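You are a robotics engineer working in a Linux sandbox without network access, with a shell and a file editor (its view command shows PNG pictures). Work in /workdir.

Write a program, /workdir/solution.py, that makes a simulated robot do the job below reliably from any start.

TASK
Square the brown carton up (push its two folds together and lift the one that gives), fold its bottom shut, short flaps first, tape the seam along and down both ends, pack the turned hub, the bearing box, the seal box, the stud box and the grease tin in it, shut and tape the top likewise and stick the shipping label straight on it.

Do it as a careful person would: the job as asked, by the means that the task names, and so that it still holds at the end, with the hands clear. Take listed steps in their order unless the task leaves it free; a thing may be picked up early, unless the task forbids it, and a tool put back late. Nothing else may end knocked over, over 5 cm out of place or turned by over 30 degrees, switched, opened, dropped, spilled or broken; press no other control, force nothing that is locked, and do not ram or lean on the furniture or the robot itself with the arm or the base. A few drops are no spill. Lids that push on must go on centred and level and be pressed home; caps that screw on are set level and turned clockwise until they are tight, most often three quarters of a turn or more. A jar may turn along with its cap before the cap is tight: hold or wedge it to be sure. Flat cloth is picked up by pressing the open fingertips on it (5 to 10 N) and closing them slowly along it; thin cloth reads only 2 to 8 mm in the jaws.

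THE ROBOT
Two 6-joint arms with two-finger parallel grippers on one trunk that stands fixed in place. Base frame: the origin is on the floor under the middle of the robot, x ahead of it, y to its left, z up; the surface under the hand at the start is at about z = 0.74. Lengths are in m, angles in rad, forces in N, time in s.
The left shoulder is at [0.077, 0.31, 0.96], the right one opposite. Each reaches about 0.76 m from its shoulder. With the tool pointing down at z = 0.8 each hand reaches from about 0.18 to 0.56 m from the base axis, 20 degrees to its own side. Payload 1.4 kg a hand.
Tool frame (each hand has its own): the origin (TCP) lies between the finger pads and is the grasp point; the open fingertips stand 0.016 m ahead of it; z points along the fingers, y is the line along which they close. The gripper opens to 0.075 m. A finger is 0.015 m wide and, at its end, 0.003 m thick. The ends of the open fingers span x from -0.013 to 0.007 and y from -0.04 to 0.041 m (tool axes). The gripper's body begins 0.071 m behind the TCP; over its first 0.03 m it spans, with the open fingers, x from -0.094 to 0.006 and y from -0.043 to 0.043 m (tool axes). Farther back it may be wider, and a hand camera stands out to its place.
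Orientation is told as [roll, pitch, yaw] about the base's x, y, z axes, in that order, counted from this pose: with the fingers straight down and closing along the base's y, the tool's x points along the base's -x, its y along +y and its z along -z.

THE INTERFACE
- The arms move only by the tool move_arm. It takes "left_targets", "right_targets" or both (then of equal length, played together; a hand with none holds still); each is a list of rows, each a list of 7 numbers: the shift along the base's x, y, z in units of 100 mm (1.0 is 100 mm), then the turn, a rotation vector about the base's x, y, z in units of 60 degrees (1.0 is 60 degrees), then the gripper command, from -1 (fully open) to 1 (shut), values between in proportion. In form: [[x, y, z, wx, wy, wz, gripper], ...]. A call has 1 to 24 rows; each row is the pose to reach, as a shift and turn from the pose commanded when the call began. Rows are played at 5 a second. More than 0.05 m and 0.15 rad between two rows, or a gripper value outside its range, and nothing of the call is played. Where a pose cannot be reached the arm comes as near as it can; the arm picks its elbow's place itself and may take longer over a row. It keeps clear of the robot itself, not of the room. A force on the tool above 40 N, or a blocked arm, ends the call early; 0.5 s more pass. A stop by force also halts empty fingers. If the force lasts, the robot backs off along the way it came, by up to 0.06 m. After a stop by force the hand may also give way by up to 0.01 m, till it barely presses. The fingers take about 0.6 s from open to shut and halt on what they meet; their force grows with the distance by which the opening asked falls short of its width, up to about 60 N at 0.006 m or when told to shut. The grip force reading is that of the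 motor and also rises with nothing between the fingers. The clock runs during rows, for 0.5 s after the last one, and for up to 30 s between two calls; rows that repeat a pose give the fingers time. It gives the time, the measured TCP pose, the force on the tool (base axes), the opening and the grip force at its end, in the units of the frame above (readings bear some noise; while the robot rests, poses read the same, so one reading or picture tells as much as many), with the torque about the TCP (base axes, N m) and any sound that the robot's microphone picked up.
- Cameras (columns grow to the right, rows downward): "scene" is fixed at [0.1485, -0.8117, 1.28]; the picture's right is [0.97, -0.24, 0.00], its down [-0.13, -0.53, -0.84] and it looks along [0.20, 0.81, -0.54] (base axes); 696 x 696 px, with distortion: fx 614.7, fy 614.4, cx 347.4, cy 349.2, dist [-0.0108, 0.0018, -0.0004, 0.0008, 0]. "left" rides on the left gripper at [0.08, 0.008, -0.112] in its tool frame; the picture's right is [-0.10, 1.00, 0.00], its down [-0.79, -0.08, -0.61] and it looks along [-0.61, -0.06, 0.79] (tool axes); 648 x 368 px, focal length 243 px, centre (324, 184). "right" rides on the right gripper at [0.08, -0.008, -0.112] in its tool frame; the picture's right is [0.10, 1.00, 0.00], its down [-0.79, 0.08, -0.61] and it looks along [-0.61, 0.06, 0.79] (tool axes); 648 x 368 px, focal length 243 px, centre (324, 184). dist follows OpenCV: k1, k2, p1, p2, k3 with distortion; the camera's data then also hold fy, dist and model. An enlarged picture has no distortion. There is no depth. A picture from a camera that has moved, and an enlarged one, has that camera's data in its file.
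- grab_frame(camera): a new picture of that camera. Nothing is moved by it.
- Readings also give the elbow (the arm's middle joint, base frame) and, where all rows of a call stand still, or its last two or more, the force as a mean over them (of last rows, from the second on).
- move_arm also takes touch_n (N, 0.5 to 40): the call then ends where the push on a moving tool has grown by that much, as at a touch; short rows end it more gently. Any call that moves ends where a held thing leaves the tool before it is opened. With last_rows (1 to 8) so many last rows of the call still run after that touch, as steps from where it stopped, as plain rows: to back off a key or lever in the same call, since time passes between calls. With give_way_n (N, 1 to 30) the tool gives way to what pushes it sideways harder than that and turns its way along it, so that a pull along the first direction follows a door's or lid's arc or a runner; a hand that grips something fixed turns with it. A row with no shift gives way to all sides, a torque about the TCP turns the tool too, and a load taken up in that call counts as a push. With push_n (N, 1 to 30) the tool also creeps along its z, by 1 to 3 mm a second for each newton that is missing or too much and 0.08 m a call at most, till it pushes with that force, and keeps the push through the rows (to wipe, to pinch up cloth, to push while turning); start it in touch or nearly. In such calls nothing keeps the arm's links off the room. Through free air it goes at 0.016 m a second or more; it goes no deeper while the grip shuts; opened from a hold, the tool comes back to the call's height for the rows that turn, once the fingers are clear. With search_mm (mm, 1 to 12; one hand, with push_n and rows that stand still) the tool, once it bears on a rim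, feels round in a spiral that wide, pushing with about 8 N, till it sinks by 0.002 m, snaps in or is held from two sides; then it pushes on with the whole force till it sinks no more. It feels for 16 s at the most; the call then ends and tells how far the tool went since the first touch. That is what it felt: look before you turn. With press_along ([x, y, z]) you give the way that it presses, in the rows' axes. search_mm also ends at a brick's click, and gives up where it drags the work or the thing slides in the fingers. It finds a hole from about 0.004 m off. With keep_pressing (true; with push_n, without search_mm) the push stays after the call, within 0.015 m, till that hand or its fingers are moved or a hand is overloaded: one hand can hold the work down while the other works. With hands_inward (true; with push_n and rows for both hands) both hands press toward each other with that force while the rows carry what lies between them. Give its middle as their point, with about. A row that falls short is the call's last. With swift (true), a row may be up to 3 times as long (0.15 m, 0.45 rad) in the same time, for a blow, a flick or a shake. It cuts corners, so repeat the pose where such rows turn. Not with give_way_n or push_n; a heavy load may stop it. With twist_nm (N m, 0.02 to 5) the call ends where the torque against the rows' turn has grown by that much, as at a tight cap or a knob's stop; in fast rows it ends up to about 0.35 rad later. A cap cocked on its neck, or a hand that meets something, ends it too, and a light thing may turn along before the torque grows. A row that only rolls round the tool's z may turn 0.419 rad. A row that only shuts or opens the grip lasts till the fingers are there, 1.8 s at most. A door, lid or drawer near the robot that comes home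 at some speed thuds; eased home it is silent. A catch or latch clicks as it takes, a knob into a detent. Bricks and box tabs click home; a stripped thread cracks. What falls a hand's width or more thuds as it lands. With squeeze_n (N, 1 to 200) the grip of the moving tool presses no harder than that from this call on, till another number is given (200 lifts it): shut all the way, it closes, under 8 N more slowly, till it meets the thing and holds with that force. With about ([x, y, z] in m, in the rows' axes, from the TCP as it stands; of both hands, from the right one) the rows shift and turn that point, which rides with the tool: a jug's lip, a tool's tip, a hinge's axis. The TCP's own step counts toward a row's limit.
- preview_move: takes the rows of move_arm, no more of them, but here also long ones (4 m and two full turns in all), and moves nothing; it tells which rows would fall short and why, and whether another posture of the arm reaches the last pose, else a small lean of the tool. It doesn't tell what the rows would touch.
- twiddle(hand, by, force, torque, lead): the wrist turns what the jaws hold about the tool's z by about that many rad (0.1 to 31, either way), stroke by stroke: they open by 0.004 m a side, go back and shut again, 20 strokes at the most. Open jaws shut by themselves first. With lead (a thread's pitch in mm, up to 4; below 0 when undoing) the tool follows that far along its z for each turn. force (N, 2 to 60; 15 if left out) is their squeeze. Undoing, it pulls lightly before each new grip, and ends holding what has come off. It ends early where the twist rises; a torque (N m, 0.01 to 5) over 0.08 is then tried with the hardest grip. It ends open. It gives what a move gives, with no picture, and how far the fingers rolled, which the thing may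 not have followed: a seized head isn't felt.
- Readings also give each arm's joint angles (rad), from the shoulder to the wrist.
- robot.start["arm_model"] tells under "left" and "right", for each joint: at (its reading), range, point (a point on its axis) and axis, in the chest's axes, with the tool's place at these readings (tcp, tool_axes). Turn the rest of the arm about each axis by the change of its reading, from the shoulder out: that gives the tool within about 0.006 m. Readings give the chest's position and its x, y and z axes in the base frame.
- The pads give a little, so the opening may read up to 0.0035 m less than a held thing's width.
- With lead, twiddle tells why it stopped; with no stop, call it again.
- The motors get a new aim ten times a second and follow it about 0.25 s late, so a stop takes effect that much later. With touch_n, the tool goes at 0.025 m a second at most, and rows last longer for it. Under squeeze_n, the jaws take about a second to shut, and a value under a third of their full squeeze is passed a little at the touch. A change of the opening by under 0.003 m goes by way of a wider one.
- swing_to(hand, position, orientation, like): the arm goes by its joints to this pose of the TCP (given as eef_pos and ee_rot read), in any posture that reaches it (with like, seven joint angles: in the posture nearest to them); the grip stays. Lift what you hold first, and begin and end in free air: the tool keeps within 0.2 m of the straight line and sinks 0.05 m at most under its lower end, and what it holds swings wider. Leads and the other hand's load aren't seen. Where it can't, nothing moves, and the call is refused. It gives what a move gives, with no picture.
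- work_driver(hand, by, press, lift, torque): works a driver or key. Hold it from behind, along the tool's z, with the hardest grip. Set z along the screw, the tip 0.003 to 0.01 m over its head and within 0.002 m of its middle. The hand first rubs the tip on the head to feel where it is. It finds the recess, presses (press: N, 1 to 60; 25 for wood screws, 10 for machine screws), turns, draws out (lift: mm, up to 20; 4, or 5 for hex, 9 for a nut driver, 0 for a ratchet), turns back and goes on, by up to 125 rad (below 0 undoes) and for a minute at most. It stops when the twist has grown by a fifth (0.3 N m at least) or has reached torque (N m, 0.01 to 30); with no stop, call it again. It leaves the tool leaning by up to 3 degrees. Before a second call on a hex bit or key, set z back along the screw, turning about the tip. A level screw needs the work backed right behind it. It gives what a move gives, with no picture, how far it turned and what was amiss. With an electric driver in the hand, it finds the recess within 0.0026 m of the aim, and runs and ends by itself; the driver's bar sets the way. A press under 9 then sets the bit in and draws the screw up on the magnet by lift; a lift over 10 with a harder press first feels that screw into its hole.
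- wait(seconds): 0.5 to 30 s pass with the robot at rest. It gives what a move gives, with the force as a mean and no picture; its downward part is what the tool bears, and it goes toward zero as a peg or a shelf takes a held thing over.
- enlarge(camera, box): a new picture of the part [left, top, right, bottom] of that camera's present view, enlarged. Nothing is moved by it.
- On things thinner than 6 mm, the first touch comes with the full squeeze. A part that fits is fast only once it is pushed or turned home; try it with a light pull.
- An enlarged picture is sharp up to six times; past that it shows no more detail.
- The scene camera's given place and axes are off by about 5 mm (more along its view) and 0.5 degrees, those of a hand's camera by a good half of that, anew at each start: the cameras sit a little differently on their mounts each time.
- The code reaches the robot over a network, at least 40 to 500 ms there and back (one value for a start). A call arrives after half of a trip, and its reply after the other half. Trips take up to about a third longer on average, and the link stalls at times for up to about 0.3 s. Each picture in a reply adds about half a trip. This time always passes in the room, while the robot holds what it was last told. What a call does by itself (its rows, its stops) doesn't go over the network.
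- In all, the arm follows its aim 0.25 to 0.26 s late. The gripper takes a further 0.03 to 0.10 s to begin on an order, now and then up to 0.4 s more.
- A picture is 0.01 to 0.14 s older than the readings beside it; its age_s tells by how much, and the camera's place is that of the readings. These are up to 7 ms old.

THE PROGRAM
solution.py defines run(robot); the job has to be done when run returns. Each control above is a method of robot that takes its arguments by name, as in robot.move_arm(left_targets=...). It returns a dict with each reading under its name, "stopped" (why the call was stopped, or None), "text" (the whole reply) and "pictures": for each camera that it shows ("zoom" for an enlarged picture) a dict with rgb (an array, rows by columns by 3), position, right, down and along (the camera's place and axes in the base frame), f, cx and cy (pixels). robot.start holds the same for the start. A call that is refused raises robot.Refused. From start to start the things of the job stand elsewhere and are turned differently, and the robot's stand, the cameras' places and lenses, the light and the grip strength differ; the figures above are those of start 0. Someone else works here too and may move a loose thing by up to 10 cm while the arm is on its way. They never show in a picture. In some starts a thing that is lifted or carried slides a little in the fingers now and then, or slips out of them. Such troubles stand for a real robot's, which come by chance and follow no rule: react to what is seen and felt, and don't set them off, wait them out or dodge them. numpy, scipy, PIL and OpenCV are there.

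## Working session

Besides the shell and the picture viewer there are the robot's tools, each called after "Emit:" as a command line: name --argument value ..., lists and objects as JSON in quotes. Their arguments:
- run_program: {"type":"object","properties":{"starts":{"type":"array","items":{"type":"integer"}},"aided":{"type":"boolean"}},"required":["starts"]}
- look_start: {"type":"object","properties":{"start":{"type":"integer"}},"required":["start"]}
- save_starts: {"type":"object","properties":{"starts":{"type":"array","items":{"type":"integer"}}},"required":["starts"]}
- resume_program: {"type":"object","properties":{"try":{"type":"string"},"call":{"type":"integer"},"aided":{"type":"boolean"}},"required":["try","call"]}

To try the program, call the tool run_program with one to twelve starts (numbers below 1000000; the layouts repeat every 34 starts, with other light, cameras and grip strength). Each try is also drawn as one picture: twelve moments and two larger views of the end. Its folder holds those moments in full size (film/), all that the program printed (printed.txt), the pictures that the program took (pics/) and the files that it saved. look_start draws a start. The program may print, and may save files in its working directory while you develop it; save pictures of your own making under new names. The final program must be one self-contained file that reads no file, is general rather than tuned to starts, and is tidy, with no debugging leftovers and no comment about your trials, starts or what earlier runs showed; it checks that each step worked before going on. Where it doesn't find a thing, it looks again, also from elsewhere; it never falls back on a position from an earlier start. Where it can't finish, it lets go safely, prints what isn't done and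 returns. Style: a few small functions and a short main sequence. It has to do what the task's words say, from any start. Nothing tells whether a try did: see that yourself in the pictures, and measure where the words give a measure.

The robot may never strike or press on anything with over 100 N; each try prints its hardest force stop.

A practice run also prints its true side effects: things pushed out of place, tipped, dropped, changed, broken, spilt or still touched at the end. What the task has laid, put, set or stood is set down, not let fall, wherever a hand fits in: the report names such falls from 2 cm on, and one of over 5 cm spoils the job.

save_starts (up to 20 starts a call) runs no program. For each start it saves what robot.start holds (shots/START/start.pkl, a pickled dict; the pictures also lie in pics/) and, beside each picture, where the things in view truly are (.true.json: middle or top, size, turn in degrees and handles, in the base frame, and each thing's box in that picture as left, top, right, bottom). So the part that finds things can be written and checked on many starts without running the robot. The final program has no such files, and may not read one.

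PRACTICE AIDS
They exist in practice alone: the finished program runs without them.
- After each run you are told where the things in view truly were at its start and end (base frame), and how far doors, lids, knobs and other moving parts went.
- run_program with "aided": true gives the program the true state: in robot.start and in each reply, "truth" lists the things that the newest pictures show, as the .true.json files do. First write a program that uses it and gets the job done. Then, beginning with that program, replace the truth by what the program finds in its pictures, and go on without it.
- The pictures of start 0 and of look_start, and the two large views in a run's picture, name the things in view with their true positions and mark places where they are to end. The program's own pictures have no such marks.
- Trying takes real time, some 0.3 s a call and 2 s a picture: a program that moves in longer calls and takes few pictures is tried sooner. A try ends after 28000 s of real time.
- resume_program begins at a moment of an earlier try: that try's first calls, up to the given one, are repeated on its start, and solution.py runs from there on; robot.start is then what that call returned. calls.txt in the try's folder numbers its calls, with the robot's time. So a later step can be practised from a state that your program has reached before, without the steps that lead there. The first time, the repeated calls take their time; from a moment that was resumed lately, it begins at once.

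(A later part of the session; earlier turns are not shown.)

Emit:
run_program --starts '[221,230,231,233,234,235,236,237,220,206,208,210]' --aided true

```text
start 221: the program ran to its end; ended at 1458 s after 812 calls; force stops 0; side effects: none; picture: runs/067_start221/film.png
truly, at the start (base frame, m): brown carton middle [0.494, -0.157, 0.742], turned -92.0 degrees; turned hub middle [0.69, 0.173, 0.755], turned 29.0 degrees; brown carton inside top [0.454, -0.155, 0.818], turned -92.0 degrees; bearing box middle [0.426, 0.066, 0.75], turned -96.0 degrees; seal box middle [0.515, 0.32, 0.751], turned 35.0 degrees; stud box middle [0.525, 0.075, 0.754], turned -68.0 degrees; grease tin middle [0.572, 0.223, 0.753], turned 22.0 degrees; shipping label middle [0.664, 0.057, 0.815], turned -101.0 degrees; brown carton left bottom flap middle [0.415, -0.123, 0.748], turned to 0.0 degrees (shut 90.0, open 0.0); brown carton front bottom flap middle [0.41, -0.153, 0.742], turned to 0.0 degrees (shut 90.0, open 0.0); brown carton back bottom flap middle [0.404, -0.303, 0.751], turned to 0.0 degrees (shut 90.0, open 0.0); brown carton left wall middle [0.495, -0.127, 0.748], turned to 2.0 degrees (shut 90.0, open 0.0); brown carton right bottom flap middle [0.407, -0.333, 0.744], turned to -0.0 degrees (shut 90.0, open 0.0); brown carton back wall middle [0.488, -0.306, 0.751], turned to 178.0 degrees (shut 90.0, open 0.0); brown carton right wall middle [0.487, -0.337, 0.744], turned to 2.0 degrees (shut 90.0, open 0.0); brown carton left top flap middle [0.575, -0.13, 0.748], turned to 0.0 degrees (shut 90.0, open 0.0)
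truly, at the end (base frame, m): brown carton middle [0.439, -0.216, 0.861], turned -43.0 degrees; turned hub middle [0.69, 0.173, 0.755], turned 29.0 degrees; brown carton inside top [0.491, -0.159, 0.901], turned -43.0 degrees; bearing box middle [0.415, 0.195, 0.75], turned -89.0 degrees; seal box middle [0.515, 0.32, 0.751], turned 35.0 degrees; stud box middle [0.413, 0.295, 0.754], turned 2.0 degrees; grease tin middle [0.572, 0.223, 0.753], turned 22.0 degrees; shipping label middle [0.664, 0.057, 0.815], turned -101.0 degrees; brown carton front bottom flap middle [0.465, -0.188, 0.907], turned to 90.3 degrees (shut 90.0, open 0.0); brown carton right bottom flap middle [0.545, -0.207, 0.903], turned to 90.0 degrees (shut 90.0, open 0.0); brown carton left bottom flap middle [0.442, -0.116, 0.903], turned to 90.0 degrees (shut 90.0, open 0.0); brown carton right wall middle [0.572, -0.234, 0.861], turned to 87.4 degrees (shut 90.0, open 0.0); brown carton front top flap middle [0.438, -0.216, 0.778], turned to -0.6 degrees (shut 90.0, open 0.0); brown carton back bottom flap middle [0.522, -0.135, 0.907], turned to 90.3 degrees (shut 90.0, open 0.0); brown carton left wall middle [0.415, -0.089, 0.861], turned to 87.4 degrees (shut 90.0, open 0.0); brown carton right top flap middle [0.571, -0.234, 0.782], turned to 0.0 degrees (shut 90.0, open 0.0)
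truly, parts that move: brown carton left bottom flap turns from 90 (shut) to 0 (open) degrees: 0 at the start, 0 to 146.7 on the way, 90 at the end; brown carton front bottom flap turns from 90 (shut) to 0 (open) degrees: 0 at the start, -0.2 to 90.3 on the way, 90.3 at the end; brown carton back bottom flap turns from 90 (shut) to 0 (open) degrees: 0 at the start, 0 to 90.3 on the way, 90.3 at the end; brown carton left wall turns from 90 (shut) to 0 (open) degrees: 2 at the start, 2 to 99.5 on the way, 87.4 at the end; brown carton right bottom flap turns from 90 (shut) to 0 (open) degrees: -0 at the start, -0 to 146.4 on the way, 90 at the end; brown carton back wall turns from 90 (shut) to 0 (open) degrees: 178 at the start, 45 to 178 on the way, 92.6 at the end; brown carton right wall turns from 90 (shut) to 0 (open) degrees: 2 at the start, 2 to 135 on the way, 87.4 at the end; brown carton left top flap turns from 90 (shut) to 0 (open) degrees: 0 at the start, 0 to 0 on the way, -0 at the end
FAIL tape Stuck('could not tape the seam')

start 230: the program ran to its end; ended at 1302 s after 754 calls; force stops 1, the hardest at 40 N; side effects: none; picture: runs/067_start230/film.png
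truly, at the start (base frame, m): brown carton middle [0.394, -0.086, 0.742], turned -86.0 degrees; turned hub middle [0.529, 0.292, 0.755], turned 113.0 degrees; brown carton inside top [0.355, -0.089, 0.818], turned -86.0 degrees; bearing box middle [0.315, 0.09, 0.75], turned 147.0 degrees; seal box middle [0.413, 0.25, 0.751], turned 93.0 degrees; stud box middle [0.409, 0.157, 0.754], turned -148.0 degrees; grease tin middle [0.327, 0.258, 0.753], turned 52.0 degrees; shipping label middle [0.506, 0.169, 0.815], turned -82.0 degrees; brown carton left bottom flap middle [0.312, -0.062, 0.748], turned to 0.0 degrees (shut 90.0, open 0.0); brown carton front bottom flap middle [0.31, -0.093, 0.742], turned to 0.0 degrees (shut 90.0, open 0.0); brown carton left wall middle [0.392, -0.056, 0.748], turned to 2.0 degrees (shut 90.0, open 0.0); brown carton back bottom flap middle [0.322, -0.242, 0.751], turned to 0.0 degrees (shut 90.0, open 0.0); brown carton back wall middle [0.406, -0.236, 0.751], turned to 178.0 degrees (shut 90.0, open 0.0); brown carton left top flap middle [0.471, -0.05, 0.748], turned to 0.0 degrees (shut 90.0, open 0.0); brown carton front top flap middle [0.478, -0.08, 0.742], turned to 0.0 degrees (shut 90.0, open 0.0); brown carton back top flap middle [0.489, -0.229, 0.751], turned to 0.0 degrees (shut 90.0, open 0.0)
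truly, at the end (base frame, m): brown carton middle [0.434, -0.239, 0.861], turned -42.0 degrees; turned hub middle [0.529, 0.292, 0.755], turned 113.0 degrees; brown carton inside top [0.485, -0.182, 0.901], turned -42.0 degrees; bearing box middle [0.315, 0.09, 0.75], turned 147.0 degrees; seal box middle [0.413, 0.25, 0.751], turned 93.0 degrees; stud box middle [0.409, 0.157, 0.754], turned -148.0 degrees; grease tin middle [0.327, 0.258, 0.753], turned 52.0 degrees; shipping label middle [0.506, 0.169, 0.815], turned -82.0 degrees; brown carton front bottom flap middle [0.46, -0.211, 0.907], turned to 90.3 degrees (shut 90.0, open 0.0); brown carton right bottom flap middle [0.54, -0.229, 0.903], turned to 90.0 degrees (shut 90.0, open 0.0); brown carton left bottom flap middle [0.436, -0.139, 0.903], turned to 90.1 degrees (shut 90.0, open 0.0); brown carton back bottom flap middle [0.516, -0.158, 0.907], turned to 90.3 degrees (shut 90.0, open 0.0); brown carton right wall middle [0.567, -0.256, 0.861], turned to 87.6 degrees (shut 90.0, open 0.0); brown carton front top flap middle [0.434, -0.239, 0.778], turned to 1.0 degrees (shut 90.0, open 0.0); brown carton left wall middle [0.409, -0.112, 0.861], turned to 87.6 degrees (shut 90.0, open 0.0); brown carton back wall middle [0.541, -0.129, 0.861], turned to 92.4 degrees (shut 90.0, open 0.0)
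truly, parts that move: brown carton left bottom flap turns from 90 (shut) to 0 (open) degrees: 0 at the start, 0 to 150.9 on the way, 90.1 at the end; brown carton front bottom flap turns from 90 (shut) to 0 (open) degrees: 0 at the start, -0.4 to 90.3 on the way, 90.3 at the end; brown carton left wall turns from 90 (shut) to 0 (open) degrees: 2 at the start, 2 to 92.4 on the way, 87.6 at the end; brown carton back bottom flap turns from 90 (shut) to 0 (open) degrees: 0 at the start, 0 to 90.3 on the way, 90.3 at the end; brown carton back wall turns from 90 (shut) to 0 (open) degrees: 178 at the start, 45 to 178 on the way, 92.4 at the end; brown carton left top flap turns from 90 (shut) to 0 (open) degrees: 0 at the start, 0 to 0 on the way, 0 at the end; brown carton front top flap turns from 90 (shut) to 0 (open) degrees: 0 at the start, -2.5 to 4.2 on the way, 1 at the end; brown carton back top flap turns from 90 (shut) to 0 (open) degrees: 0 at the start, -2.4 to 3.2 on the way, -0.2 at the end
FAIL tape Stuck('could not tape the seam')

start 231: the program ran to its end; ended at 532 s after 343 calls; force stops 0; side effects: none; picture: runs/067_start231/film.png
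truly, at the start (base frame, m): brown carton middle [0.478, -0.26, 0.742], turned -78.0 degrees; turned hub middle [0.436, -0.049, 0.755], turned 110.0 degrees; brown carton inside top [0.44, -0.268, 0.818], turned -78.0 degrees; bearing box middle [0.35, 0.037, 0.75], turned -173.0 degrees; seal box middle [0.434, 0.06, 0.751], turned 173.0 degrees; stud box middle [0.426, 0.148, 0.754], turned 38.0 degrees; grease tin middle [0.303, 0.185, 0.753], turned -146.0 degrees; shipping label middle [0.613, 0.017, 0.815], turned -71.0 degrees; brown carton left bottom flap middle [0.394, -0.248, 0.748], turned to 0.0 degrees (shut 90.0, open 0.0); brown carton front bottom flap middle [0.397, -0.278, 0.742], turned to 0.0 degrees (shut 90.0, open 0.0); brown carton left wall middle [0.472, -0.231, 0.748], turned to 2.0 degrees (shut 90.0, open 0.0); brown carton back bottom flap middle [0.429, -0.424, 0.751], turned to 0.0 degrees (shut 90.0, open 0.0); brown carton left top flap middle [0.55, -0.213, 0.748], turned to 0.0 degrees (shut 90.0, open 0.0); brown carton front top flap middle [0.56, -0.242, 0.742], turned to 0.0 degrees (shut 90.0, open 0.0); brown carton right bottom flap middle [0.439, -0.453, 0.744], turned to -0.0 degrees (shut 90.0, open 0.0); brown carton back wall middle [0.51, -0.406, 0.751], turned to 178.0 degrees (shut 90.0, open 0.0)
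truly, at the end (base frame, m): brown carton middle [0.438, -0.205, 0.861], turned -28.0 degrees; turned hub middle [0.317, 0.294, 0.755], turned 37.0 degrees; bearing box middle [0.401, 0.235, 0.75], turned -180.0 degrees; seal box middle [0.341, 0.095, 0.751], turned 89.0 degrees; stud box middle [0.426, 0.148, 0.754], turned 38.0 degrees; grease tin middle [0.303, 0.185, 0.753], turned -146.0 degrees; shipping label middle [0.613, 0.017, 0.815], turned -71.0 degrees; brown carton front bottom flap middle [0.438, -0.205, 0.945], turned to 0.1 degrees (shut 90.0, open 0.0); brown carton left bottom flap middle [0.401, -0.103, 0.941], turned to 1.0 degrees (shut 90.0, open 0.0); brown carton right bottom flap middle [0.588, -0.203, 0.941], turned to 1.4 degrees (shut 90.0, open 0.0); brown carton front top flap middle [0.438, -0.205, 0.778], turned to 0.4 degrees (shut 90.0, open 0.0); brown carton left wall middle [0.401, -0.102, 0.861], turned to 70.2 degrees (shut 90.0, open 0.0); brown carton right wall middle [0.589, -0.204, 0.861], turned to 70.2 degrees (shut 90.0, open 0.0); brown carton back bottom flap middle [0.552, -0.101, 0.945], turned to -1.0 degrees (shut 90.0, open 0.0); brown carton left top flap middle [0.401, -0.102, 0.782], turned to 0.0 degrees (shut 90.0, open 0.0); brown carton back wall middle [0.551, -0.101, 0.861], turned to 109.8 degrees (shut 90.0, open 0.0)
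truly, parts that move: brown carton left bottom flap turns from 90 (shut) to 0 (open) degrees: 0 at the start, 0 to 2 on the way, 1 at the end; brown carton front bottom flap turns from 90 (shut) to 0 (open) degrees: 0 at the start, -0.1 to 0.1 on the way, 0.1 at the end; brown carton left wall turns from 90 (shut) to 0 (open) degrees: 2 at the start, 2 to 135 on the way, 70.2 at the end; brown carton back bottom flap turns from 90 (shut) to 0 (open) degrees: 0 at the start, -1.2 to 0 on the way, -1 at the end; brown carton left top flap turns from 90 (shut) to 0 (open) degrees: 0 at the start, 0 to 0 on the way, 0 at the end; brown carton front top flap turns from 90 (shut) to 0 (open) degrees: 0 at the start, 0 to 0.7 on the way, 0.4 at the end; brown carton right bottom flap turns from 90 (shut) to 0 (open) degrees: -0 at the start, -0 to 2.2 on the way, 1.4 at the end; brown carton back wall turns from 90 (shut) to 0 (open) degrees: 178 at the start, 45 to 178 on the way, 109.8 at the end
FAIL short Stuck('could not move the carton')

start 233: the program ran to its end; ended at 2019 s after 1286 calls; force stops 0; side effects: none; picture: runs/067_start233/film.png
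truly, at the start (base frame, m): brown carton middle [0.477, -0.132, 0.742], turned -80.0 degrees; turned hub middle [0.415, 0.176, 0.755], turned 12.0 degrees; brown carton inside top [0.438, -0.139, 0.818], turned -80.0 degrees; bearing box middle [0.345, 0.073, 0.75], turned 66.0 degrees; seal box middle [0.418, 0.277, 0.751], turned -2.0 degrees; stud box middle [0.454, 0.059, 0.754], turned -34.0 degrees; grease tin middle [0.512, 0.245, 0.753], turned 81.0 degrees; shipping label middle [0.563, 0.114, 0.815], turned -104.0 degrees; brown carton left bottom flap middle [0.393, -0.116, 0.748], turned to 0.0 degrees (shut 90.0, open 0.0); brown carton front bottom flap middle [0.395, -0.146, 0.742], turned to 0.0 degrees (shut 90.0, open 0.0); brown carton left wall middle [0.472, -0.102, 0.748], turned to 2.0 degrees (shut 90.0, open 0.0); brown carton back bottom flap middle [0.421, -0.294, 0.751], turned to 0.0 degrees (shut 90.0, open 0.0); brown carton right bottom flap middle [0.43, -0.323, 0.744], turned to -0.0 degrees (shut 90.0, open 0.0); brown carton back wall middle [0.504, -0.279, 0.751], turned to 178.0 degrees (shut 90.0, open 0.0); label feeder middle [0.595, 0.106, 0.777], turned -104.0 degrees; brown carton left top flap middle [0.551, -0.088, 0.748], turned to 0.0 degrees (shut 90.0, open 0.0)
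truly, at the end (base frame, m): brown carton middle [0.529, -0.129, 0.787], turned -44.0 degrees; stud box middle [0.503, -0.162, 0.759], turned 137.0 degrees; shipping label middle [0.563, 0.114, 0.815], turned -104.0 degrees; brown carton back top flap middle [0.451, -0.215, 0.833], turned to 90.1 degrees (shut 90.0, open 0.0); brown carton back wall middle [0.425, -0.242, 0.787], turned to 91.4 degrees (shut 90.0, open 0.0); brown carton right top flap middle [0.526, -0.234, 0.829], turned to 90.0 degrees (shut 90.0, open 0.0); brown carton left top flap middle [0.428, -0.137, 0.829], turned to 90.0 degrees (shut 90.0, open 0.0); brown carton front top flap middle [0.503, -0.157, 0.833], turned to 90.3 degrees (shut 90.0, open 0.0); brown carton right wall middle [0.553, -0.26, 0.787], turned to 88.6 degrees (shut 90.0, open 0.0); brown carton back bottom flap middle [0.451, -0.215, 0.742], turned to 90.0 degrees (shut 90.0, open 0.0); brown carton left wall middle [0.4, -0.111, 0.787], turned to 88.6 degrees (shut 90.0, open 0.0); label feeder middle [0.595, 0.106, 0.777], turned -104.0 degrees; red tape gun middle [0.372, -0.719, 0.769], turned 20.0 degrees
truly, parts that move: brown carton left bottom flap turns from 90 (shut) to 0 (open) degrees: 0 at the start, 0 to 152.2 on the way, 89.7 at the end; brown carton front bottom flap turns from 90 (shut) to 0 (open) degrees: 0 at the start, -4.6 to 90.3 on the way, 90 at the end; brown carton left wall turns from 90 (shut) to 0 (open) degrees: 2 at the start, 2 to 92.4 on the way, 88.6 at the end; brown carton back bottom flap turns from 90 (shut) to 0 (open) degrees: 0 at the start, 0 to 90.3 on the way, 90 at the end; brown carton right bottom flap turns from 90 (shut) to 0 (open) degrees: -0 at the start, -0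 to 149.5 on the way, 89.7 at the end; brown carton back wall turns from 90 (shut) to 0 (open) degrees: 178 at the start, 45 to 178 on the way, 91.4 at the end; brown carton left top flap turns from 90 (shut) to 0 (open) degrees: 0 at the start, -86.5 to 141.2 on the way, 90 at the end; brown carton right wall turns from 90 (shut) to 0 (open) degrees: 2 at the start, 2 to 135 on the way, 88.6 at the end
FAIL tape2 Stuck('could not tape the seam')

start 234: the program ran to its end; ended at 1347 s after 873 calls; force stops 0; side effects: none; picture: runs/067_start234/film.png
truly, at the start (base frame, m): turned hub middle [0.363, 0.356, 0.755], turned 163.0 degrees; brown carton inside top [0.41, -0.075, 0.818], turned -90.0 degrees; bearing box middle [0.379, 0.093, 0.75], turned -105.0 degrees; seal box middle [0.45, 0.259, 0.751], turned 100.0 degrees; stud box middle [0.48, 0.133, 0.754], turned -129.0 degrees; grease tin middle [0.31, 0.267, 0.753], turned 119.0 degrees; shipping label middle [0.568, 0.16, 0.815], turned -90.0 degrees; brown carton left bottom flap middle [0.37, -0.045, 0.748], turned to 0.0 degrees (shut 90.0, open 0.0); brown carton front bottom flap middle [0.366, -0.075, 0.742], turned to 0.0 degrees (shut 90.0, open 0.0); brown carton left wall middle [0.45, -0.045, 0.748], turned to 2.0 degrees (shut 90.0, open 0.0); brown carton back bottom flap middle [0.366, -0.225, 0.751], turned to 0.0 degrees (shut 90.0, open 0.0); brown carton right bottom flap middle [0.37, -0.255, 0.744], turned to -0.0 degrees (shut 90.0, open 0.0); brown carton back wall middle [0.45, -0.225, 0.751], turned to 178.0 degrees (shut 90.0, open 0.0); brown carton left top flap middle [0.53, -0.045, 0.748], turned to 0.0 degrees (shut 90.0, open 0.0);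 brown carton front top flap middle [0.534, -0.075, 0.742], turned to 0.0 degrees (shut 90.0, open 0.0); brown carton right wall middle [0.45, -0.255, 0.744], turned to 2.0 degrees (shut 90.0, open 0.0)
truly, at the end (base frame, m): brown carton middle [0.517, -0.134, 0.787], turned -41.0 degrees; shipping label middle [0.488, -0.167, 0.835], turned -132.0 degrees; brown carton back top flap middle [0.443, -0.223, 0.833], turned to 89.9 degrees (shut 90.0, open 0.0); brown carton back wall middle [0.418, -0.252, 0.787], turned to 91.5 degrees (shut 90.0, open 0.0); brown carton right top flap middle [0.518, -0.239, 0.829], turned to 90.0 degrees (shut 90.0, open 0.0); brown carton left top flap middle [0.416, -0.147, 0.829], turned to 90.0 degrees (shut 90.0, open 0.0); brown carton front top flap middle [0.491, -0.162, 0.833], turned to 90.3 degrees (shut 90.0, open 0.0); red tape gun middle [0.487, -0.469, 0.769], turned 10.0 degrees; brown carton right wall middle [0.547, -0.263, 0.787], turned to 88.5 degrees (shut 90.0, open 0.0); brown carton back bottom flap middle [0.443, -0.223, 0.742], turned to 90.0 degrees (shut 90.0, open 0.0); brown carton left wall middle [0.387, -0.122, 0.787], turned to 88.5 degrees (shut 90.0, open 0.0); label feeder middle [0.601, 0.16, 0.777], turned -90.0 degrees
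truly, parts that move: brown carton left bottom flap turns from 90 (shut) to 0 (open) degrees: 0 at the start, 0 to 152.8 on the way, 89.7 at the end; brown carton front bottom flap turns from 90 (shut) to 0 (open) degrees: 0 at the start, -1.2 to 90.3 on the way, 90 at the end; brown carton left wall turns from 90 (shut) to 0 (open) degrees: 2 at the start, 2 to 92.9 on the way, 88.5 at the end; brown carton back bottom flap turns from 90 (shut) to 0 (open) degrees: 0 at the start, -1 to 90.3 on the way, 90 at the end; brown carton right bottom flap turns from 90 (shut) to 0 (open) degrees: -0 at the start, -0 to 148.6 on the way, 89.7 at the end; brown carton back wall turns from 90 (shut) to 0 (open) degrees: 178 at the start, 45 to 178 on the way, 91.5 at the end; brown carton left top flap turns from 90 (shut) to 0 (open) degrees: 0 at the start, -81.5 to 141.3 on the way, 90 at the end; brown carton front top flap turns from 90 (shut) to 0 (open) degrees: 0 at the start, -0.2 to 90.3 on the way, 90.3 at the end

start 235: the program ran to its end; ended at 1935 s after 1370 calls; force stops 0; side effects: none; picture: runs/067_start235/film.png
truly, at the start (base frame, m): brown carton middle [0.421, -0.127, 0.742], turned -75.0 degrees; turned hub middle [0.629, -0.131, 0.755], turned 160.0 degrees; brown carton inside top [0.383, -0.137, 0.818], turned -75.0 degrees; bearing box middle [0.367, 0.075, 0.75], turned 17.0 degrees; seal box middle [0.372, 0.24, 0.751], turned -57.0 degrees; stud box middle [0.472, 0.111, 0.754], turned -169.0 degrees; grease tin middle [0.461, 0.258, 0.753], turned -8.0 degrees; shipping label middle [0.609, 0.15, 0.815], turned -95.0 degrees; brown carton left bottom flap middle [0.336, -0.118, 0.748], turned to 0.0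 degrees (shut 90.0, open 0.0); brown carton front bottom flap middle [0.34, -0.149, 0.742], turned to 0.0 degrees (shut 90.0, open 0.0); brown carton left wall middle [0.413, -0.098, 0.748], turned to 2.0 degrees (shut 90.0, open 0.0); brown carton back bottom flap middle [0.378, -0.294, 0.751], turned to 0.0 degrees (shut 90.0, open 0.0); brown carton back wall middle [0.459, -0.272, 0.751], turned to 178.0 degrees (shut 90.0, open 0.0); brown carton left top flap middle [0.491, -0.078, 0.748], turned to 0.0 degrees (shut 90.0, open 0.0); brown carton right bottom flap middle [0.389, -0.322, 0.744], turned to -0.0 degrees (shut 90.0, open 0.0); brown carton front top flap middle [0.502, -0.106, 0.742], turned to 0.0 degrees (shut 90.0, open 0.0)
truly, at the end (base frame, m): brown carton middle [0.531, -0.147, 0.787], turned -48.0 degrees; shipping label middle [0.609, 0.15, 0.815], turned -95.0 degrees; brown carton back top flap middle [0.448, -0.228, 0.833], turned to 90.1 degrees (shut 90.0, open 0.0); brown carton back wall middle [0.42, -0.253, 0.787], turned to 91.7 degrees (shut 90.0, open 0.0); brown carton right top flap middle [0.52, -0.252, 0.829], turned to 90.0 degrees (shut 90.0, open 0.0); brown carton left top flap middle [0.43, -0.149, 0.829], turned to 90.0 degrees (shut 90.0, open 0.0); brown carton front top flap middle [0.502, -0.173, 0.833], turned to 90.3 degrees (shut 90.0, open 0.0); brown carton right wall middle [0.547, -0.28, 0.787], turned to 88.3 degrees (shut 90.0, open 0.0); brown carton left wall middle [0.403, -0.121, 0.787], turned to 88.3 degrees (shut 90.0, open 0.0); red tape gun middle [0.422, -0.698, 0.769], turned 21.0 degrees; label feeder middle [0.642, 0.147, 0.777], turned -95.0 degrees
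truly, parts that move: brown carton left bottom flap turns from 90 (shut) to 0 (open) degrees: 0 at the start, 0 to 151.2 on the way, 89.7 at the end; brown carton front bottom flap turns from 90 (shut) to 0 (open) degrees: 0 at the start, -0.1 to 90.3 on the way, 90 at the end; brown carton left wall turns from 90 (shut) to 0 (open) degrees: 2 at the start, 2 to 92.4 on the way, 88.3 at the end; brown carton back bottom flap turns from 90 (shut) to 0 (open) degrees: 0 at the start, 0 to 90.3 on the way, 90 at the end; brown carton back wall turns from 90 (shut) to 0 (open) degrees: 178 at the start, 45 to 178 on the way, 91.7 at the end; brown carton left top flap turns from 90 (shut) to 0 (open) degrees: 0 at the start, -80.3 to 141.2 on the way, 90 at the end; brown carton right bottom flap turns from 90 (shut) to 0 (open) degrees: -0 at the start, -0 to 148 on the way, 89.7 at the end; brown carton front top flap turns from 90 (shut) to 0 (open) degrees: 0 at the start, -0.3 to 90.3 on the way, 90.3 at the end
FAIL tape2 Stuck('could not tape the seam')

start 236: the program ran to its end; ended at 1233 s after 830 calls; force stops 0; side effects: none; picture: runs/067_start236/film.png
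truly, at the start (base frame, m): brown carton middle [0.497, -0.202, 0.742], turned -101.0 degrees; turned hub middle [0.572, 0.158, 0.755], turned 133.0 degrees; brown carton inside top [0.458, -0.195, 0.818], turned -101.0 degrees; bearing box middle [0.331, 0.149, 0.75], turned 113.0 degrees; seal box middle [0.354, -0.027, 0.751], turned 45.0 degrees; stud box middle [0.436, 0.189, 0.754], turned 14.0 degrees; grease tin middle [0.313, 0.247, 0.753], turned 88.0 degrees; shipping label middle [0.568, 0.017, 0.815], turned -70.0 degrees; brown carton front bottom flap middle [0.415, -0.187, 0.742], turned to 0.0 degrees (shut 90.0, open 0.0); brown carton left bottom flap middle [0.424, -0.158, 0.748], turned to 0.0 degrees (shut 90.0, open 0.0); brown carton back bottom flap middle [0.387, -0.334, 0.751], turned to 0.0 degrees (shut 90.0, open 0.0); brown carton left wall middle [0.503, -0.173, 0.748], turned to 2.0 degrees (shut 90.0, open 0.0); brown carton right bottom flap middle [0.385, -0.364, 0.744], turned to -0.0 degrees (shut 90.0, open 0.0); brown carton back wall middle [0.47, -0.349, 0.751], turned to 178.0 degrees (shut 90.0, open 0.0); brown carton right wall middle [0.464, -0.379, 0.744], turned to 2.0 degrees (shut 90.0, open 0.0); brown carton left top flap middle [0.581, -0.187, 0.748], turned to 0.0 degrees (shut 90.0, open 0.0)
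truly, at the end (base frame, m): brown carton middle [0.417, -0.219, 0.861], turned -41.0 degrees; turned hub middle [0.572, 0.158, 0.755], turned 133.0 degrees; brown carton inside top [0.467, -0.161, 0.901], turned -41.0 degrees; bearing box middle [0.331, 0.149, 0.75], turned 113.0 degrees; seal box middle [0.419, 0.272, 0.751], turned 0.0 degrees; stud box middle [0.436, 0.189, 0.754], turned 14.0 degrees; grease tin middle [0.313, 0.247, 0.753], turned 88.0 degrees; shipping label middle [0.568, 0.017, 0.815], turned -70.0 degrees; brown carton front bottom flap middle [0.442, -0.19, 0.907], turned to 90.3 degrees (shut 90.0, open 0.0); brown carton right bottom flap middle [0.523, -0.207, 0.903], turned to 90.3 degrees (shut 90.0, open 0.0); brown carton left bottom flap middle [0.417, -0.119, 0.902], turned to 91.3 degrees (shut 90.0, open 0.0); brown carton right wall middle [0.551, -0.233, 0.861], turned to 87.5 degrees (shut 90.0, open 0.0); brown carton back bottom flap middle [0.498, -0.136, 0.907], turned to 90.3 degrees (shut 90.0, open 0.0); brown carton front top flap middle [0.418, -0.219, 0.778], turned to 1.3 degrees (shut 90.0, open 0.0); brown carton left wall middle [0.389, -0.093, 0.861], turned to 87.5 degrees (shut 90.0, open 0.0); brown carton right top flap middle [0.55, -0.234, 0.782], turned to -0.0 degrees (shut 90.0, open 0.0)
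truly, parts that move: brown carton front bottom flap turns from 90 (shut) to 0 (open) degrees: 0 at the start, -0.1 to 90.4 on the way, 90.3 at the end; brown carton left bottom flap turns from 90 (shut) to 0 (open) degrees: 0 at the start, 0 to 152.8 on the way, 91.3 at the end; brown carton back bottom flap turns from 90 (shut) to 0 (open) degrees: 0 at the start, 0 to 90.4 on the way, 90.3 at the end; brown carton left wall turns from 90 (shut) to 0 (open) degrees: 2 at the start, 2 to 135 on the way, 87.5 at the end; brown carton right bottom flap turns from 90 (shut) to 0 (open) degrees: -0 at the start, -0 to 148.9 on the way, 90.3 at the end; brown carton back wall turns from 90 (shut) to 0 (open) degrees: 178 at the start, 45 to 178 on the way, 92.5 at the end; brown carton right wall turns from 90 (shut) to 0 (open) degrees: 2 at the start, 2 to 135 on the way, 87.5 at the end; brown carton left top flap turns from 90 (shut) to 0 (open) degrees: 0 at the start, 0 to 0 on the way, 0 at the end
FAIL tape Stuck('could not tape the seam')

start 237: the program ran to its end; ended at 1614 s after 929 calls; force stops 0; side effects: none; picture: runs/067_start237/film.png
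truly, at the start (base frame, m): turned hub middle [0.428, 0.314, 0.755], turned 28.0 degrees; brown carton inside top [0.5, -0.082, 0.818], turned -95.0 degrees; bearing box middle [0.338, -0.024, 0.75], turned 101.0 degrees; seal box middle [0.43, 0.102, 0.751], turned -8.0 degrees; stud box middle [0.404, 0.193, 0.754], turned 85.0 degrees; grease tin middle [0.348, 0.331, 0.753], turned -81.0 degrees; shipping label middle [0.585, 0.205, 0.815], turned -63.0 degrees; brown carton front bottom flap middle [0.456, -0.078, 0.742], turned to 0.0 degrees (shut 90.0, open 0.0); brown carton back bottom flap middle [0.443, -0.228, 0.751], turned to 0.0 degrees (shut 90.0, open 0.0); brown carton left bottom flap middle [0.462, -0.049, 0.748], turned to 0.0 degrees (shut 90.0, open 0.0); brown carton right bottom flap middle [0.445, -0.258, 0.744], turned to -0.0 degrees (shut 90.0, open 0.0); brown carton left wall middle [0.542, -0.055, 0.748], turned to 2.0 degrees (shut 90.0, open 0.0); brown carton back wall middle [0.527, -0.235, 0.751], turned to 178.0 degrees (shut 90.0, open 0.0); label feeder middle [0.614, 0.219, 0.777], turned -63.0 degrees; brown carton right wall middle [0.524, -0.265, 0.744], turned to 2.0 degrees (shut 90.0, open 0.0); brown carton left top flap middle [0.622, -0.062, 0.748], turned to 0.0 degrees (shut 90.0, open 0.0)
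truly, at the end (base frame, m): brown carton middle [0.525, -0.092, 0.787], turned -45.0 degrees; shipping label middle [0.495, -0.123, 0.835], turned -136.0 degrees; brown carton back top flap middle [0.445, -0.175, 0.833], turned to 89.9 degrees (shut 90.0, open 0.0); brown carton back wall middle [0.418, -0.202, 0.787], turned to 91.5 degrees (shut 90.0, open 0.0); brown carton right top flap middle [0.519, -0.196, 0.829], turned to 90.0 degrees (shut 90.0, open 0.0); red tape gun middle [0.484, -0.42, 0.769], turned 8.0 degrees; brown carton left top flap middle [0.424, -0.097, 0.829], turned to 90.0 degrees (shut 90.0, open 0.0); brown carton right wall middle [0.546, -0.223, 0.787], turned to 88.5 degrees (shut 90.0, open 0.0); brown carton front top flap middle [0.498, -0.118, 0.833], turned to 90.3 degrees (shut 90.0, open 0.0); brown carton back bottom flap middle [0.445, -0.175, 0.742], turned to 90.0 degrees (shut 90.0, open 0.0); brown carton left wall middle [0.396, -0.071, 0.787], turned to 88.5 degrees (shut 90.0, open 0.0); label feeder middle [0.614, 0.219, 0.777], turned -63.0 degrees
truly, parts that move: brown carton front bottom flap turns from 90 (shut) to 0 (open) degrees: 0 at the start, -0.1 to 90.3 on the way, 90 at the end; brown carton back bottom flap turns from 90 (shut) to 0 (open) degrees: 0 at the start, -1 to 90.4 on the way, 90 at the end; brown carton left bottom flap turns from 90 (shut) to 0 (open) degrees: 0 at the start, 0 to 151.5 on the way, 89.7 at the end; brown carton right bottom flap turns from 90 (shut) to 0 (open) degrees: -0 at the start, -0 to 147.8 on the way, 89.7 at the end; brown carton left wall turns from 90 (shut) to 0 (open) degrees: 2 at the start, 2 to 90.6 on the way, 88.5 at the end; brown carton back wall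 turns from 90 (shut) to 0 (open) degrees: 178 at the start, 45 to 178 on the way, 91.5 at the end; brown carton right wall turns from 90 (shut) to 0 (open) degrees: 2 at the start, 2 to 135 on the way, 88.5 at the end; brown carton left top flap turns from 90 (shut) to 0 (open) degrees: 0 at the start, -85.7 to 141.2 on the way, 90 at the end

start 220: the program ran to its end; ended at 532 s after 291 calls; force stops 0; side effects: none; picture: runs/067_start220/film.png
truly, at the start (base frame, m): brown carton middle [0.334, -0.206, 0.742], turned -96.0 degrees; turned hub middle [0.271, 0.147, 0.755], turned 102.0 degrees; brown carton inside top [0.295, -0.202, 0.818], turned -96.0 degrees; bearing box middle [0.281, 0.067, 0.75], turned 176.0 degrees; seal box middle [0.405, 0.213, 0.751], turned 108.0 degrees; stud box middle [0.384, 0.005, 0.754], turned -124.0 degrees; grease tin middle [0.292, 0.25, 0.753], turned 143.0 degrees; shipping label middle [0.517, 0.152, 0.815], turned -102.0 degrees; brown carton left wall middle [0.337, -0.176, 0.748], turned to 2.0 degrees (shut 90.0, open 0.0); brown carton left bottom flap middle [0.258, -0.169, 0.748], turned to 0.0 degrees (shut 90.0, open 0.0); brown carton front bottom flap middle [0.251, -0.198, 0.742], turned to 0.0 degrees (shut 90.0, open 0.0); brown carton left top flap middle [0.417, -0.184, 0.748], turned to 0.0 degrees (shut 90.0, open 0.0); brown carton front top flap middle [0.418, -0.215, 0.742], turned to 0.0 degrees (shut 90.0, open 0.0); brown carton back wall middle [0.32, -0.356, 0.751], turned to 178.0 degrees (shut 90.0, open 0.0); brown carton back bottom flap middle [0.236, -0.347, 0.751], turned to 0.0 degrees (shut 90.0, open 0.0); brown carton back top flap middle [0.403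, -0.364, 0.751], turned to 0.0 degrees (shut 90.0, open 0.0)
truly, at the end (base frame, m): brown carton middle [0.442, -0.197, 0.861], turned -23.0 degrees; turned hub middle [0.271, 0.147, 0.755], turned 102.0 degrees; bearing box middle [0.281, 0.067, 0.75], turned 176.0 degrees; seal box middle [0.405, 0.213, 0.751], turned 108.0 degrees; stud box middle [0.38, 0.118, 0.754], turned -179.0 degrees; grease tin middle [0.292, 0.25, 0.753], turned 143.0 degrees; shipping label middle [0.517, 0.152, 0.815], turned -102.0 degrees; brown carton front bottom flap middle [0.442, -0.197, 0.945], turned to 0.0 degrees (shut 90.0, open 0.0); brown carton left bottom flap middle [0.399, -0.102, 0.941], turned to 0.3 degrees (shut 90.0, open 0.0); brown carton right bottom flap middle [0.595, -0.185, 0.941], turned to 1.0 degrees (shut 90.0, open 0.0); brown carton left wall middle [0.399, -0.102, 0.861], turned to 66.1 degrees (shut 90.0, open 0.0); brown carton front top flap middle [0.442, -0.197, 0.778], turned to 0.7 degrees (shut 90.0, open 0.0); brown carton right wall middle [0.595, -0.185, 0.861], turned to 66.1 degrees (shut 90.0, open 0.0); brown carton back bottom flap middle [0.552, -0.09, 0.945], turned to 0.0 degrees (shut 90.0, open 0.0); brown carton left top flap middle [0.399, -0.102, 0.782], turned to -0.5 degrees (shut 90.0, open 0.0); brown carton back wall middle [0.552, -0.09, 0.861], turned to 113.9 degrees (shut 90.0, open 0.0)
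truly, parts that move: brown carton left wall turns from 90 (shut) to 0 (open) degrees: 2 at the start, 2 to 90.8 on the way, 66.1 at the end; brown carton left bottom flap turns from 90 (shut) to 0 (open) degrees: 0 at the start, 0 to 0.3 on the way, 0.3 at the end; brown carton front bottom flap turns from 90 (shut) to 0 (open) degrees: 0 at the start, -0.8 to 0.1 on the way, 0 at the end; brown carton left top flap turns from 90 (shut) to 0 (open) degrees: 0 at the start, -1.3 to 0 on the way, -0.5 at the end; brown carton front top flap turns from 90 (shut) to 0 (open) degrees: 0 at the start, 0 to 6.1 on the way, 0.7 at the end; brown carton back wall turns from 90 (shut) to 0 (open) degrees: 178 at the start, 45 to 178 on the way, 113.9 at the end; brown carton back bottom flap turns from 90 (shut) to 0 (open) degrees: 0 at the start, 0 to 0 on the way, 0 at the end; brown carton back top flap turns from 90 (shut) to 0 (open) degrees: 0 at the start, 0 to 0.3 on the way, 0.2 at the end
FAIL short Stuck('could not move the carton')

start 206: the program ran to its end; ended at 167 s after 134 calls; force stops 0; side effects: none; picture: runs/067_start206/film.png
truly, at the start (base frame, m): brown carton middle [0.491, -0.215, 0.742], turned -77.0 degrees; turned hub middle [0.625, 0.142, 0.755], turned -119.0 degrees; brown carton inside top [0.452, -0.224, 0.818], turned -77.0 degrees; bearing box middle [0.466, -0.032, 0.75], turned 54.0 degrees; seal box middle [0.521, 0.149, 0.751], turned -75.0 degrees; stud box middle [0.546, 0.028, 0.754], turned 88.0 degrees; grease tin middle [0.431, 0.195, 0.753], turned 161.0 degrees; shipping label middle [0.627, 0.012, 0.815], turned -91.0 degrees; brown carton left bottom flap middle [0.406, -0.204,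 0.748], turned to 0.0 degrees (shut 90.0, open 0.0); brown carton front bottom flap middle [0.409, -0.234, 0.742], turned to 0.0 degrees (shut 90.0, open 0.0); brown carton left wall middle [0.484, -0.186, 0.748], turned to 2.0 degrees (shut 90.0, open 0.0); brown carton back bottom flap middle [0.443, -0.38, 0.751], turned to 0.0 degrees (shut 90.0, open 0.0); brown carton left top flap middle [0.562, -0.168, 0.748], turned to 0.0 degrees (shut 90.0, open 0.0); brown carton front top flap middle [0.573, -0.196, 0.742], turned to 0.0 degrees (shut 90.0, open 0.0); brown carton right bottom flap middle [0.454, -0.409, 0.744], turned to -0.0 degrees (shut 90.0, open 0.0); brown carton back wall middle [0.525, -0.361, 0.751], turned to 178.0 degrees (shut 90.0, open 0.0)
truly, at the end (base frame, m): brown carton middle [0.491, -0.215, 0.742], turned -77.0 degrees; turned hub middle [0.625, 0.142, 0.755], turned -119.0 degrees; brown carton inside top [0.452, -0.224, 0.818], turned -77.0 degrees; bearing box middle [0.415, 0.098, 0.75], turned 89.0 degrees; seal box middle [0.521, 0.149, 0.751], turned -75.0 degrees; stud box middle [0.553, 0.067, 0.754], turned 88.0 degrees; grease tin middle [0.431, 0.195, 0.753], turned 161.0 degrees; shipping label middle [0.627, 0.012, 0.815], turned -91.0 degrees; brown carton back bottom flap middle [0.443, -0.38, 0.751], turned to 0.0 degrees (shut 90.0, open 0.0); brown carton right bottom flap middle [0.454, -0.409, 0.744], turned to -0.0 degrees (shut 90.0, open 0.0); brown carton front bottom flap middle [0.409, -0.234, 0.742], turned to 0.0 degrees (shut 90.0, open 0.0); brown carton left bottom flap middle [0.406, -0.204, 0.748], turned to 0.0 degrees (shut 90.0, open 0.0); brown carton back wall middle [0.525, -0.361, 0.751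], turned to 178.0 degrees (shut 90.0, open 0.0); brown carton right wall middle [0.531, -0.391, 0.744], turned to 2.0 degrees (shut 90.0, open 0.0); brown carton left wall middle [0.484, -0.186, 0.748], turned to 2.0 degrees (shut 90.0, open 0.0); brown carton back top flap middle [0.606, -0.342, 0.751], turned to 0.0 degrees (shut 90.0, open 0.0)
truly, parts that move: brown carton left bottom flap turns from 90 (shut) to 0 (open) degrees: 0 at the start, 0 to 0 on the way, 0 at the end; brown carton front bottom flap turns from 90 (shut) to 0 (open) degrees: 0 at the start, 0 to 0 on the way, 0 at the end; brown carton left wall turns from 90 (shut) to 0 (open) degrees: 2 at the start, 2 to 2 on the way, 2 at the end; brown carton back bottom flap turns from 90 (shut) to 0 (open) degrees: 0 at the start, 0 to 0 on the way, 0 at the end; brown carton left top flap turns from 90 (shut) to 0 (open) degrees: 0 at the start, 0 to 0 on the way, 0 at the end; brown carton front top flap turns from 90 (shut) to 0 (open) degrees: 0 at the start, 0 to 0 on the way, 0 at the end; brown carton right bottom flap turns from 90 (shut) to 0 (open) degrees: -0 at the start, -0 to -0 on the way, -0 at the end; brown carton back wall turns from 90 (shut) to 0 (open) degrees: 178 at the start, 178 to 178 on the way, 178 at the end
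FAIL room Stuck('could not move the stud box aside')

start 208: the program ran to its end; ended at 531 s after 345 calls; force stops 0; side effects: none; picture: runs/067_start208/film.png
truly, at the start (base frame, m): brown carton middle [0.474, -0.267, 0.742], turned -86.0 degrees; turned hub middle [0.462, 0.017, 0.755], turned -90.0 degrees; brown carton inside top [0.434, -0.27, 0.818], turned -86.0 degrees; bearing box middle [0.426, -0.063, 0.75], turned 42.0 degrees; seal box middle [0.343, 0.053, 0.751], turned -98.0 degrees; stud box middle [0.619, -0.265, 0.754], turned -87.0 degrees; grease tin middle [0.55, 0.071, 0.753], turned -83.0 degrees; shipping label middle [0.541, -0.052, 0.815], turned -90.0 degrees; brown carton front bottom flap middle [0.39, -0.274, 0.742], turned to 0.0 degrees (shut 90.0, open 0.0); brown carton left bottom flap middle [0.392, -0.243, 0.748], turned to 0.0 degrees (shut 90.0, open 0.0); brown carton back bottom flap middle [0.401, -0.423, 0.751], turned to 0.0 degrees (shut 90.0, open 0.0); brown carton left wall middle [0.472, -0.237, 0.748], turned to 2.0 degrees (shut 90.0, open 0.0); brown carton right bottom flap middle [0.408, -0.453, 0.744], turned to -0.0 degrees (shut 90.0, open 0.0); brown carton back wall middle [0.485, -0.417, 0.751], turned to 178.0 degrees (shut 90.0, open 0.0); brown carton right wall middle [0.487, -0.447, 0.744], turned to 2.0 degrees (shut 90.0, open 0.0); brown carton left top flap middle [0.551, -0.231, 0.748], turned to 0.0 degrees (shut 90.0, open 0.0)
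truly, at the end (base frame, m): brown carton middle [0.41, -0.266, 0.861], turned -27.0 degrees; turned hub middle [0.416, 0.118, 0.755], turned -40.0 degrees; bearing box middle [0.355, 0.199, 0.75], turned 89.0 degrees; seal box middle [0.343, 0.053, 0.751], turned -98.0 degrees; stud box middle [0.459, 0.218, 0.754], turned -1.0 degrees; grease tin middle [0.55, 0.071, 0.753], turned -83.0 degrees; shipping label middle [0.541, -0.052, 0.815], turned -90.0 degrees; brown carton front bottom flap middle [0.41, -0.266, 0.945], turned to 0.7 degrees (shut 90.0, open 0.0); brown carton left bottom flap middle [0.371, -0.165, 0.941], turned to 0.1 degrees (shut 90.0, open 0.0); brown carton right bottom flap middle [0.561, -0.263, 0.941], turned to 0.0 degrees (shut 90.0, open 0.0); brown carton left wall middle [0.371, -0.165, 0.861], turned to 69.5 degrees (shut 90.0, open 0.0); brown carton back bottom flap middle [0.522, -0.161, 0.945], turned to 0.0 degrees (shut 90.0, open 0.0); brown carton front top flap middle [0.41, -0.266, 0.778], turned to -0.2 degrees (shut 90.0, open 0.0); brown carton right wall middle [0.561, -0.263, 0.861], turned to 69.5 degrees (shut 90.0, open 0.0); brown carton back wall middle [0.522, -0.161, 0.861], turned to 110.5 degrees (shut 90.0, open 0.0); brown carton left top flap middle [0.371, -0.165, 0.782], turned to 0.0 degrees (shut 90.0, open 0.0)
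truly, parts that move: brown carton front bottom flap turns from 90 (shut) to 0 (open) degrees: 0 at the start, -0.1 to 0.7 on the way, 0.7 at the end; brown carton left bottom flap turns from 90 (shut) to 0 (open) degrees: 0 at the start, 0 to 0.1 on the way, 0.1 at the end; brown carton back bottom flap turns from 90 (shut) to 0 (open) degrees: 0 at the start, 0 to 0 on the way, 0 at the end; brown carton left wall turns from 90 (shut) to 0 (open) degrees: 2 at the start, 2 to 80.6 on the way, 69.5 at the end; brown carton right bottom flap turns from 90 (shut) to 0 (open) degrees: -0 at the start, -0 to -0 on the way, 0 at the end; brown carton back wall turns from 90 (shut) to 0 (open) degrees: 178 at the start, 45 to 178 on the way, 110.5 at the end; brown carton right wall turns from 90 (shut) to 0 (open) degrees: 2 at the start, 2 to 135 on the way, 69.5 at the end; brown carton left top flap turns from 90 (shut) to 0 (open) degrees: 0 at the start, 0 to 0 on the way, 0 at the end
FAIL short Stuck('the carton is not to be seen')

start 210: the program ran to its end; ended at 1328 s after 884 calls; force stops 0; side effects: none; picture: runs/067_start210/film.png
truly, at the start (base frame, m): brown carton middle [0.432, -0.272, 0.742], turned -62.0 degrees; turned hub middle [0.476, 0.066, 0.755], turned 42.0 degrees; brown carton inside top [0.397, -0.29, 0.818], turned -62.0 degrees; bearing box middle [0.589, -0.161, 0.75], turned 88.0 degrees; seal box middle [0.392, 0.124, 0.751], turned 0.0 degrees; stud box middle [0.387, -0.035, 0.754], turned -110.0 degrees; grease tin middle [0.481, 0.17, 0.753], turned 175.0 degrees; shipping label middle [0.606, -0.025, 0.815], turned -68.0 degrees; brown carton left bottom flap middle [0.347, -0.282, 0.748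], turned to 0.0 degrees (shut 90.0, open 0.0); brown carton front bottom flap middle [0.357, -0.311, 0.742], turned to 0.0 degrees (shut 90.0, open 0.0); brown carton left wall middle [0.418, -0.245, 0.748], turned to 2.0 degrees (shut 90.0, open 0.0); brown carton left top flap middle [0.489, -0.208, 0.748], turned to 0.0 degrees (shut 90.0, open 0.0); brown carton front top flap middle [0.506, -0.233, 0.742], turned to 0.0 degrees (shut 90.0, open 0.0); brown carton back bottom flap middle [0.427, -0.444, 0.751], turned to 0.0 degrees (shut 90.0, open 0.0); brown carton back wall middle [0.501, -0.405, 0.751], turned to 178.0 degrees (shut 90.0, open 0.0); brown carton right bottom flap middle [0.444, -0.469, 0.744], turned to -0.0 degrees (shut 90.0, open 0.0)
truly, at the end (base frame, m): brown carton middle [0.42, -0.208, 0.861], turned -43.0 degrees; brown carton inside top [0.472, -0.151, 0.901], turned -43.0 degrees; bearing box middle [0.479, 0.266, 0.75], turned 1.0 degrees; seal box middle [0.392, 0.124, 0.751], turned 0.0 degrees; stud box middle [0.38, 0.226, 0.754], turned 180.0 degrees; grease tin middle [0.481, 0.17, 0.753], turned 175.0 degrees; shipping label middle [0.606, -0.025, 0.815], turned -68.0 degrees; brown carton front bottom flap middle [0.446, -0.18, 0.907], turned to 90.3 degrees (shut 90.0, open 0.0); brown carton right bottom flap middle [0.526, -0.199, 0.903], turned to 90.2 degrees (shut 90.0, open 0.0); brown carton left bottom flap middle [0.423, -0.108, 0.903], turned to 90.8 degrees (shut 90.0, open 0.0); brown carton right wall middle [0.553, -0.226, 0.861], turned to 87.4 degrees (shut 90.0, open 0.0); brown carton back bottom flap middle [0.503, -0.127, 0.907], turned to 90.2 degrees (shut 90.0, open 0.0); brown carton front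 top flap middle [0.42, -0.208, 0.778], turned to -0.2 degrees (shut 90.0, open 0.0); brown carton left wall middle [0.396, -0.081, 0.861], turned to 87.4 degrees (shut 90.0, open 0.0); brown carton right top flap middle [0.553, -0.226, 0.782], turned to 0.7 degrees (shut 90.0, open 0.0); brown carton back wall middle [0.529, -0.099, 0.861], turned to 92.6 degrees (shut 90.0, open 0.0)
truly, parts that move: brown carton left bottom flap turns from 90 (shut) to 0 (open) degrees: 0 at the start, 0 to 151.4 on the way, 90.8 at the end; brown carton front bottom flap turns from 90 (shut) to 0 (open) degrees: 0 at the start, -0.1 to 90.3 on the way, 90.3 at the end; brown carton left wall turns from 90 (shut) to 0 (open) degrees: 2 at the start, 2 to 120.5 on the way, 87.4 at the end; brown carton left top flap turns from 90 (shut) to 0 (open) degrees: 0 at the start, -0.1 to 1.6 on the way, 1 at the end; brown carton front top flap turns from 90 (shut) to 0 (open) degrees: 0 at the start, -0.6 to 3.7 on the way, -0.2 at the end; brown carton back bottom flap turns from 90 (shut) to 0 (open) degrees: 0 at the start, -0.6 to 90.3 on the way, 90.2 at the end; brown carton back wall turns from 90 (shut) to 0 (open) degrees: 178 at the start, 45 to 178 on the way, 92.6 at the end; brown carton right bottom flap turns from 90 (shut) to 0 (open) degrees: -0 at the start, -0 to 146.6 on the way, 90.2 at the end
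FAIL tape Stuck('could not tape the seam')
```

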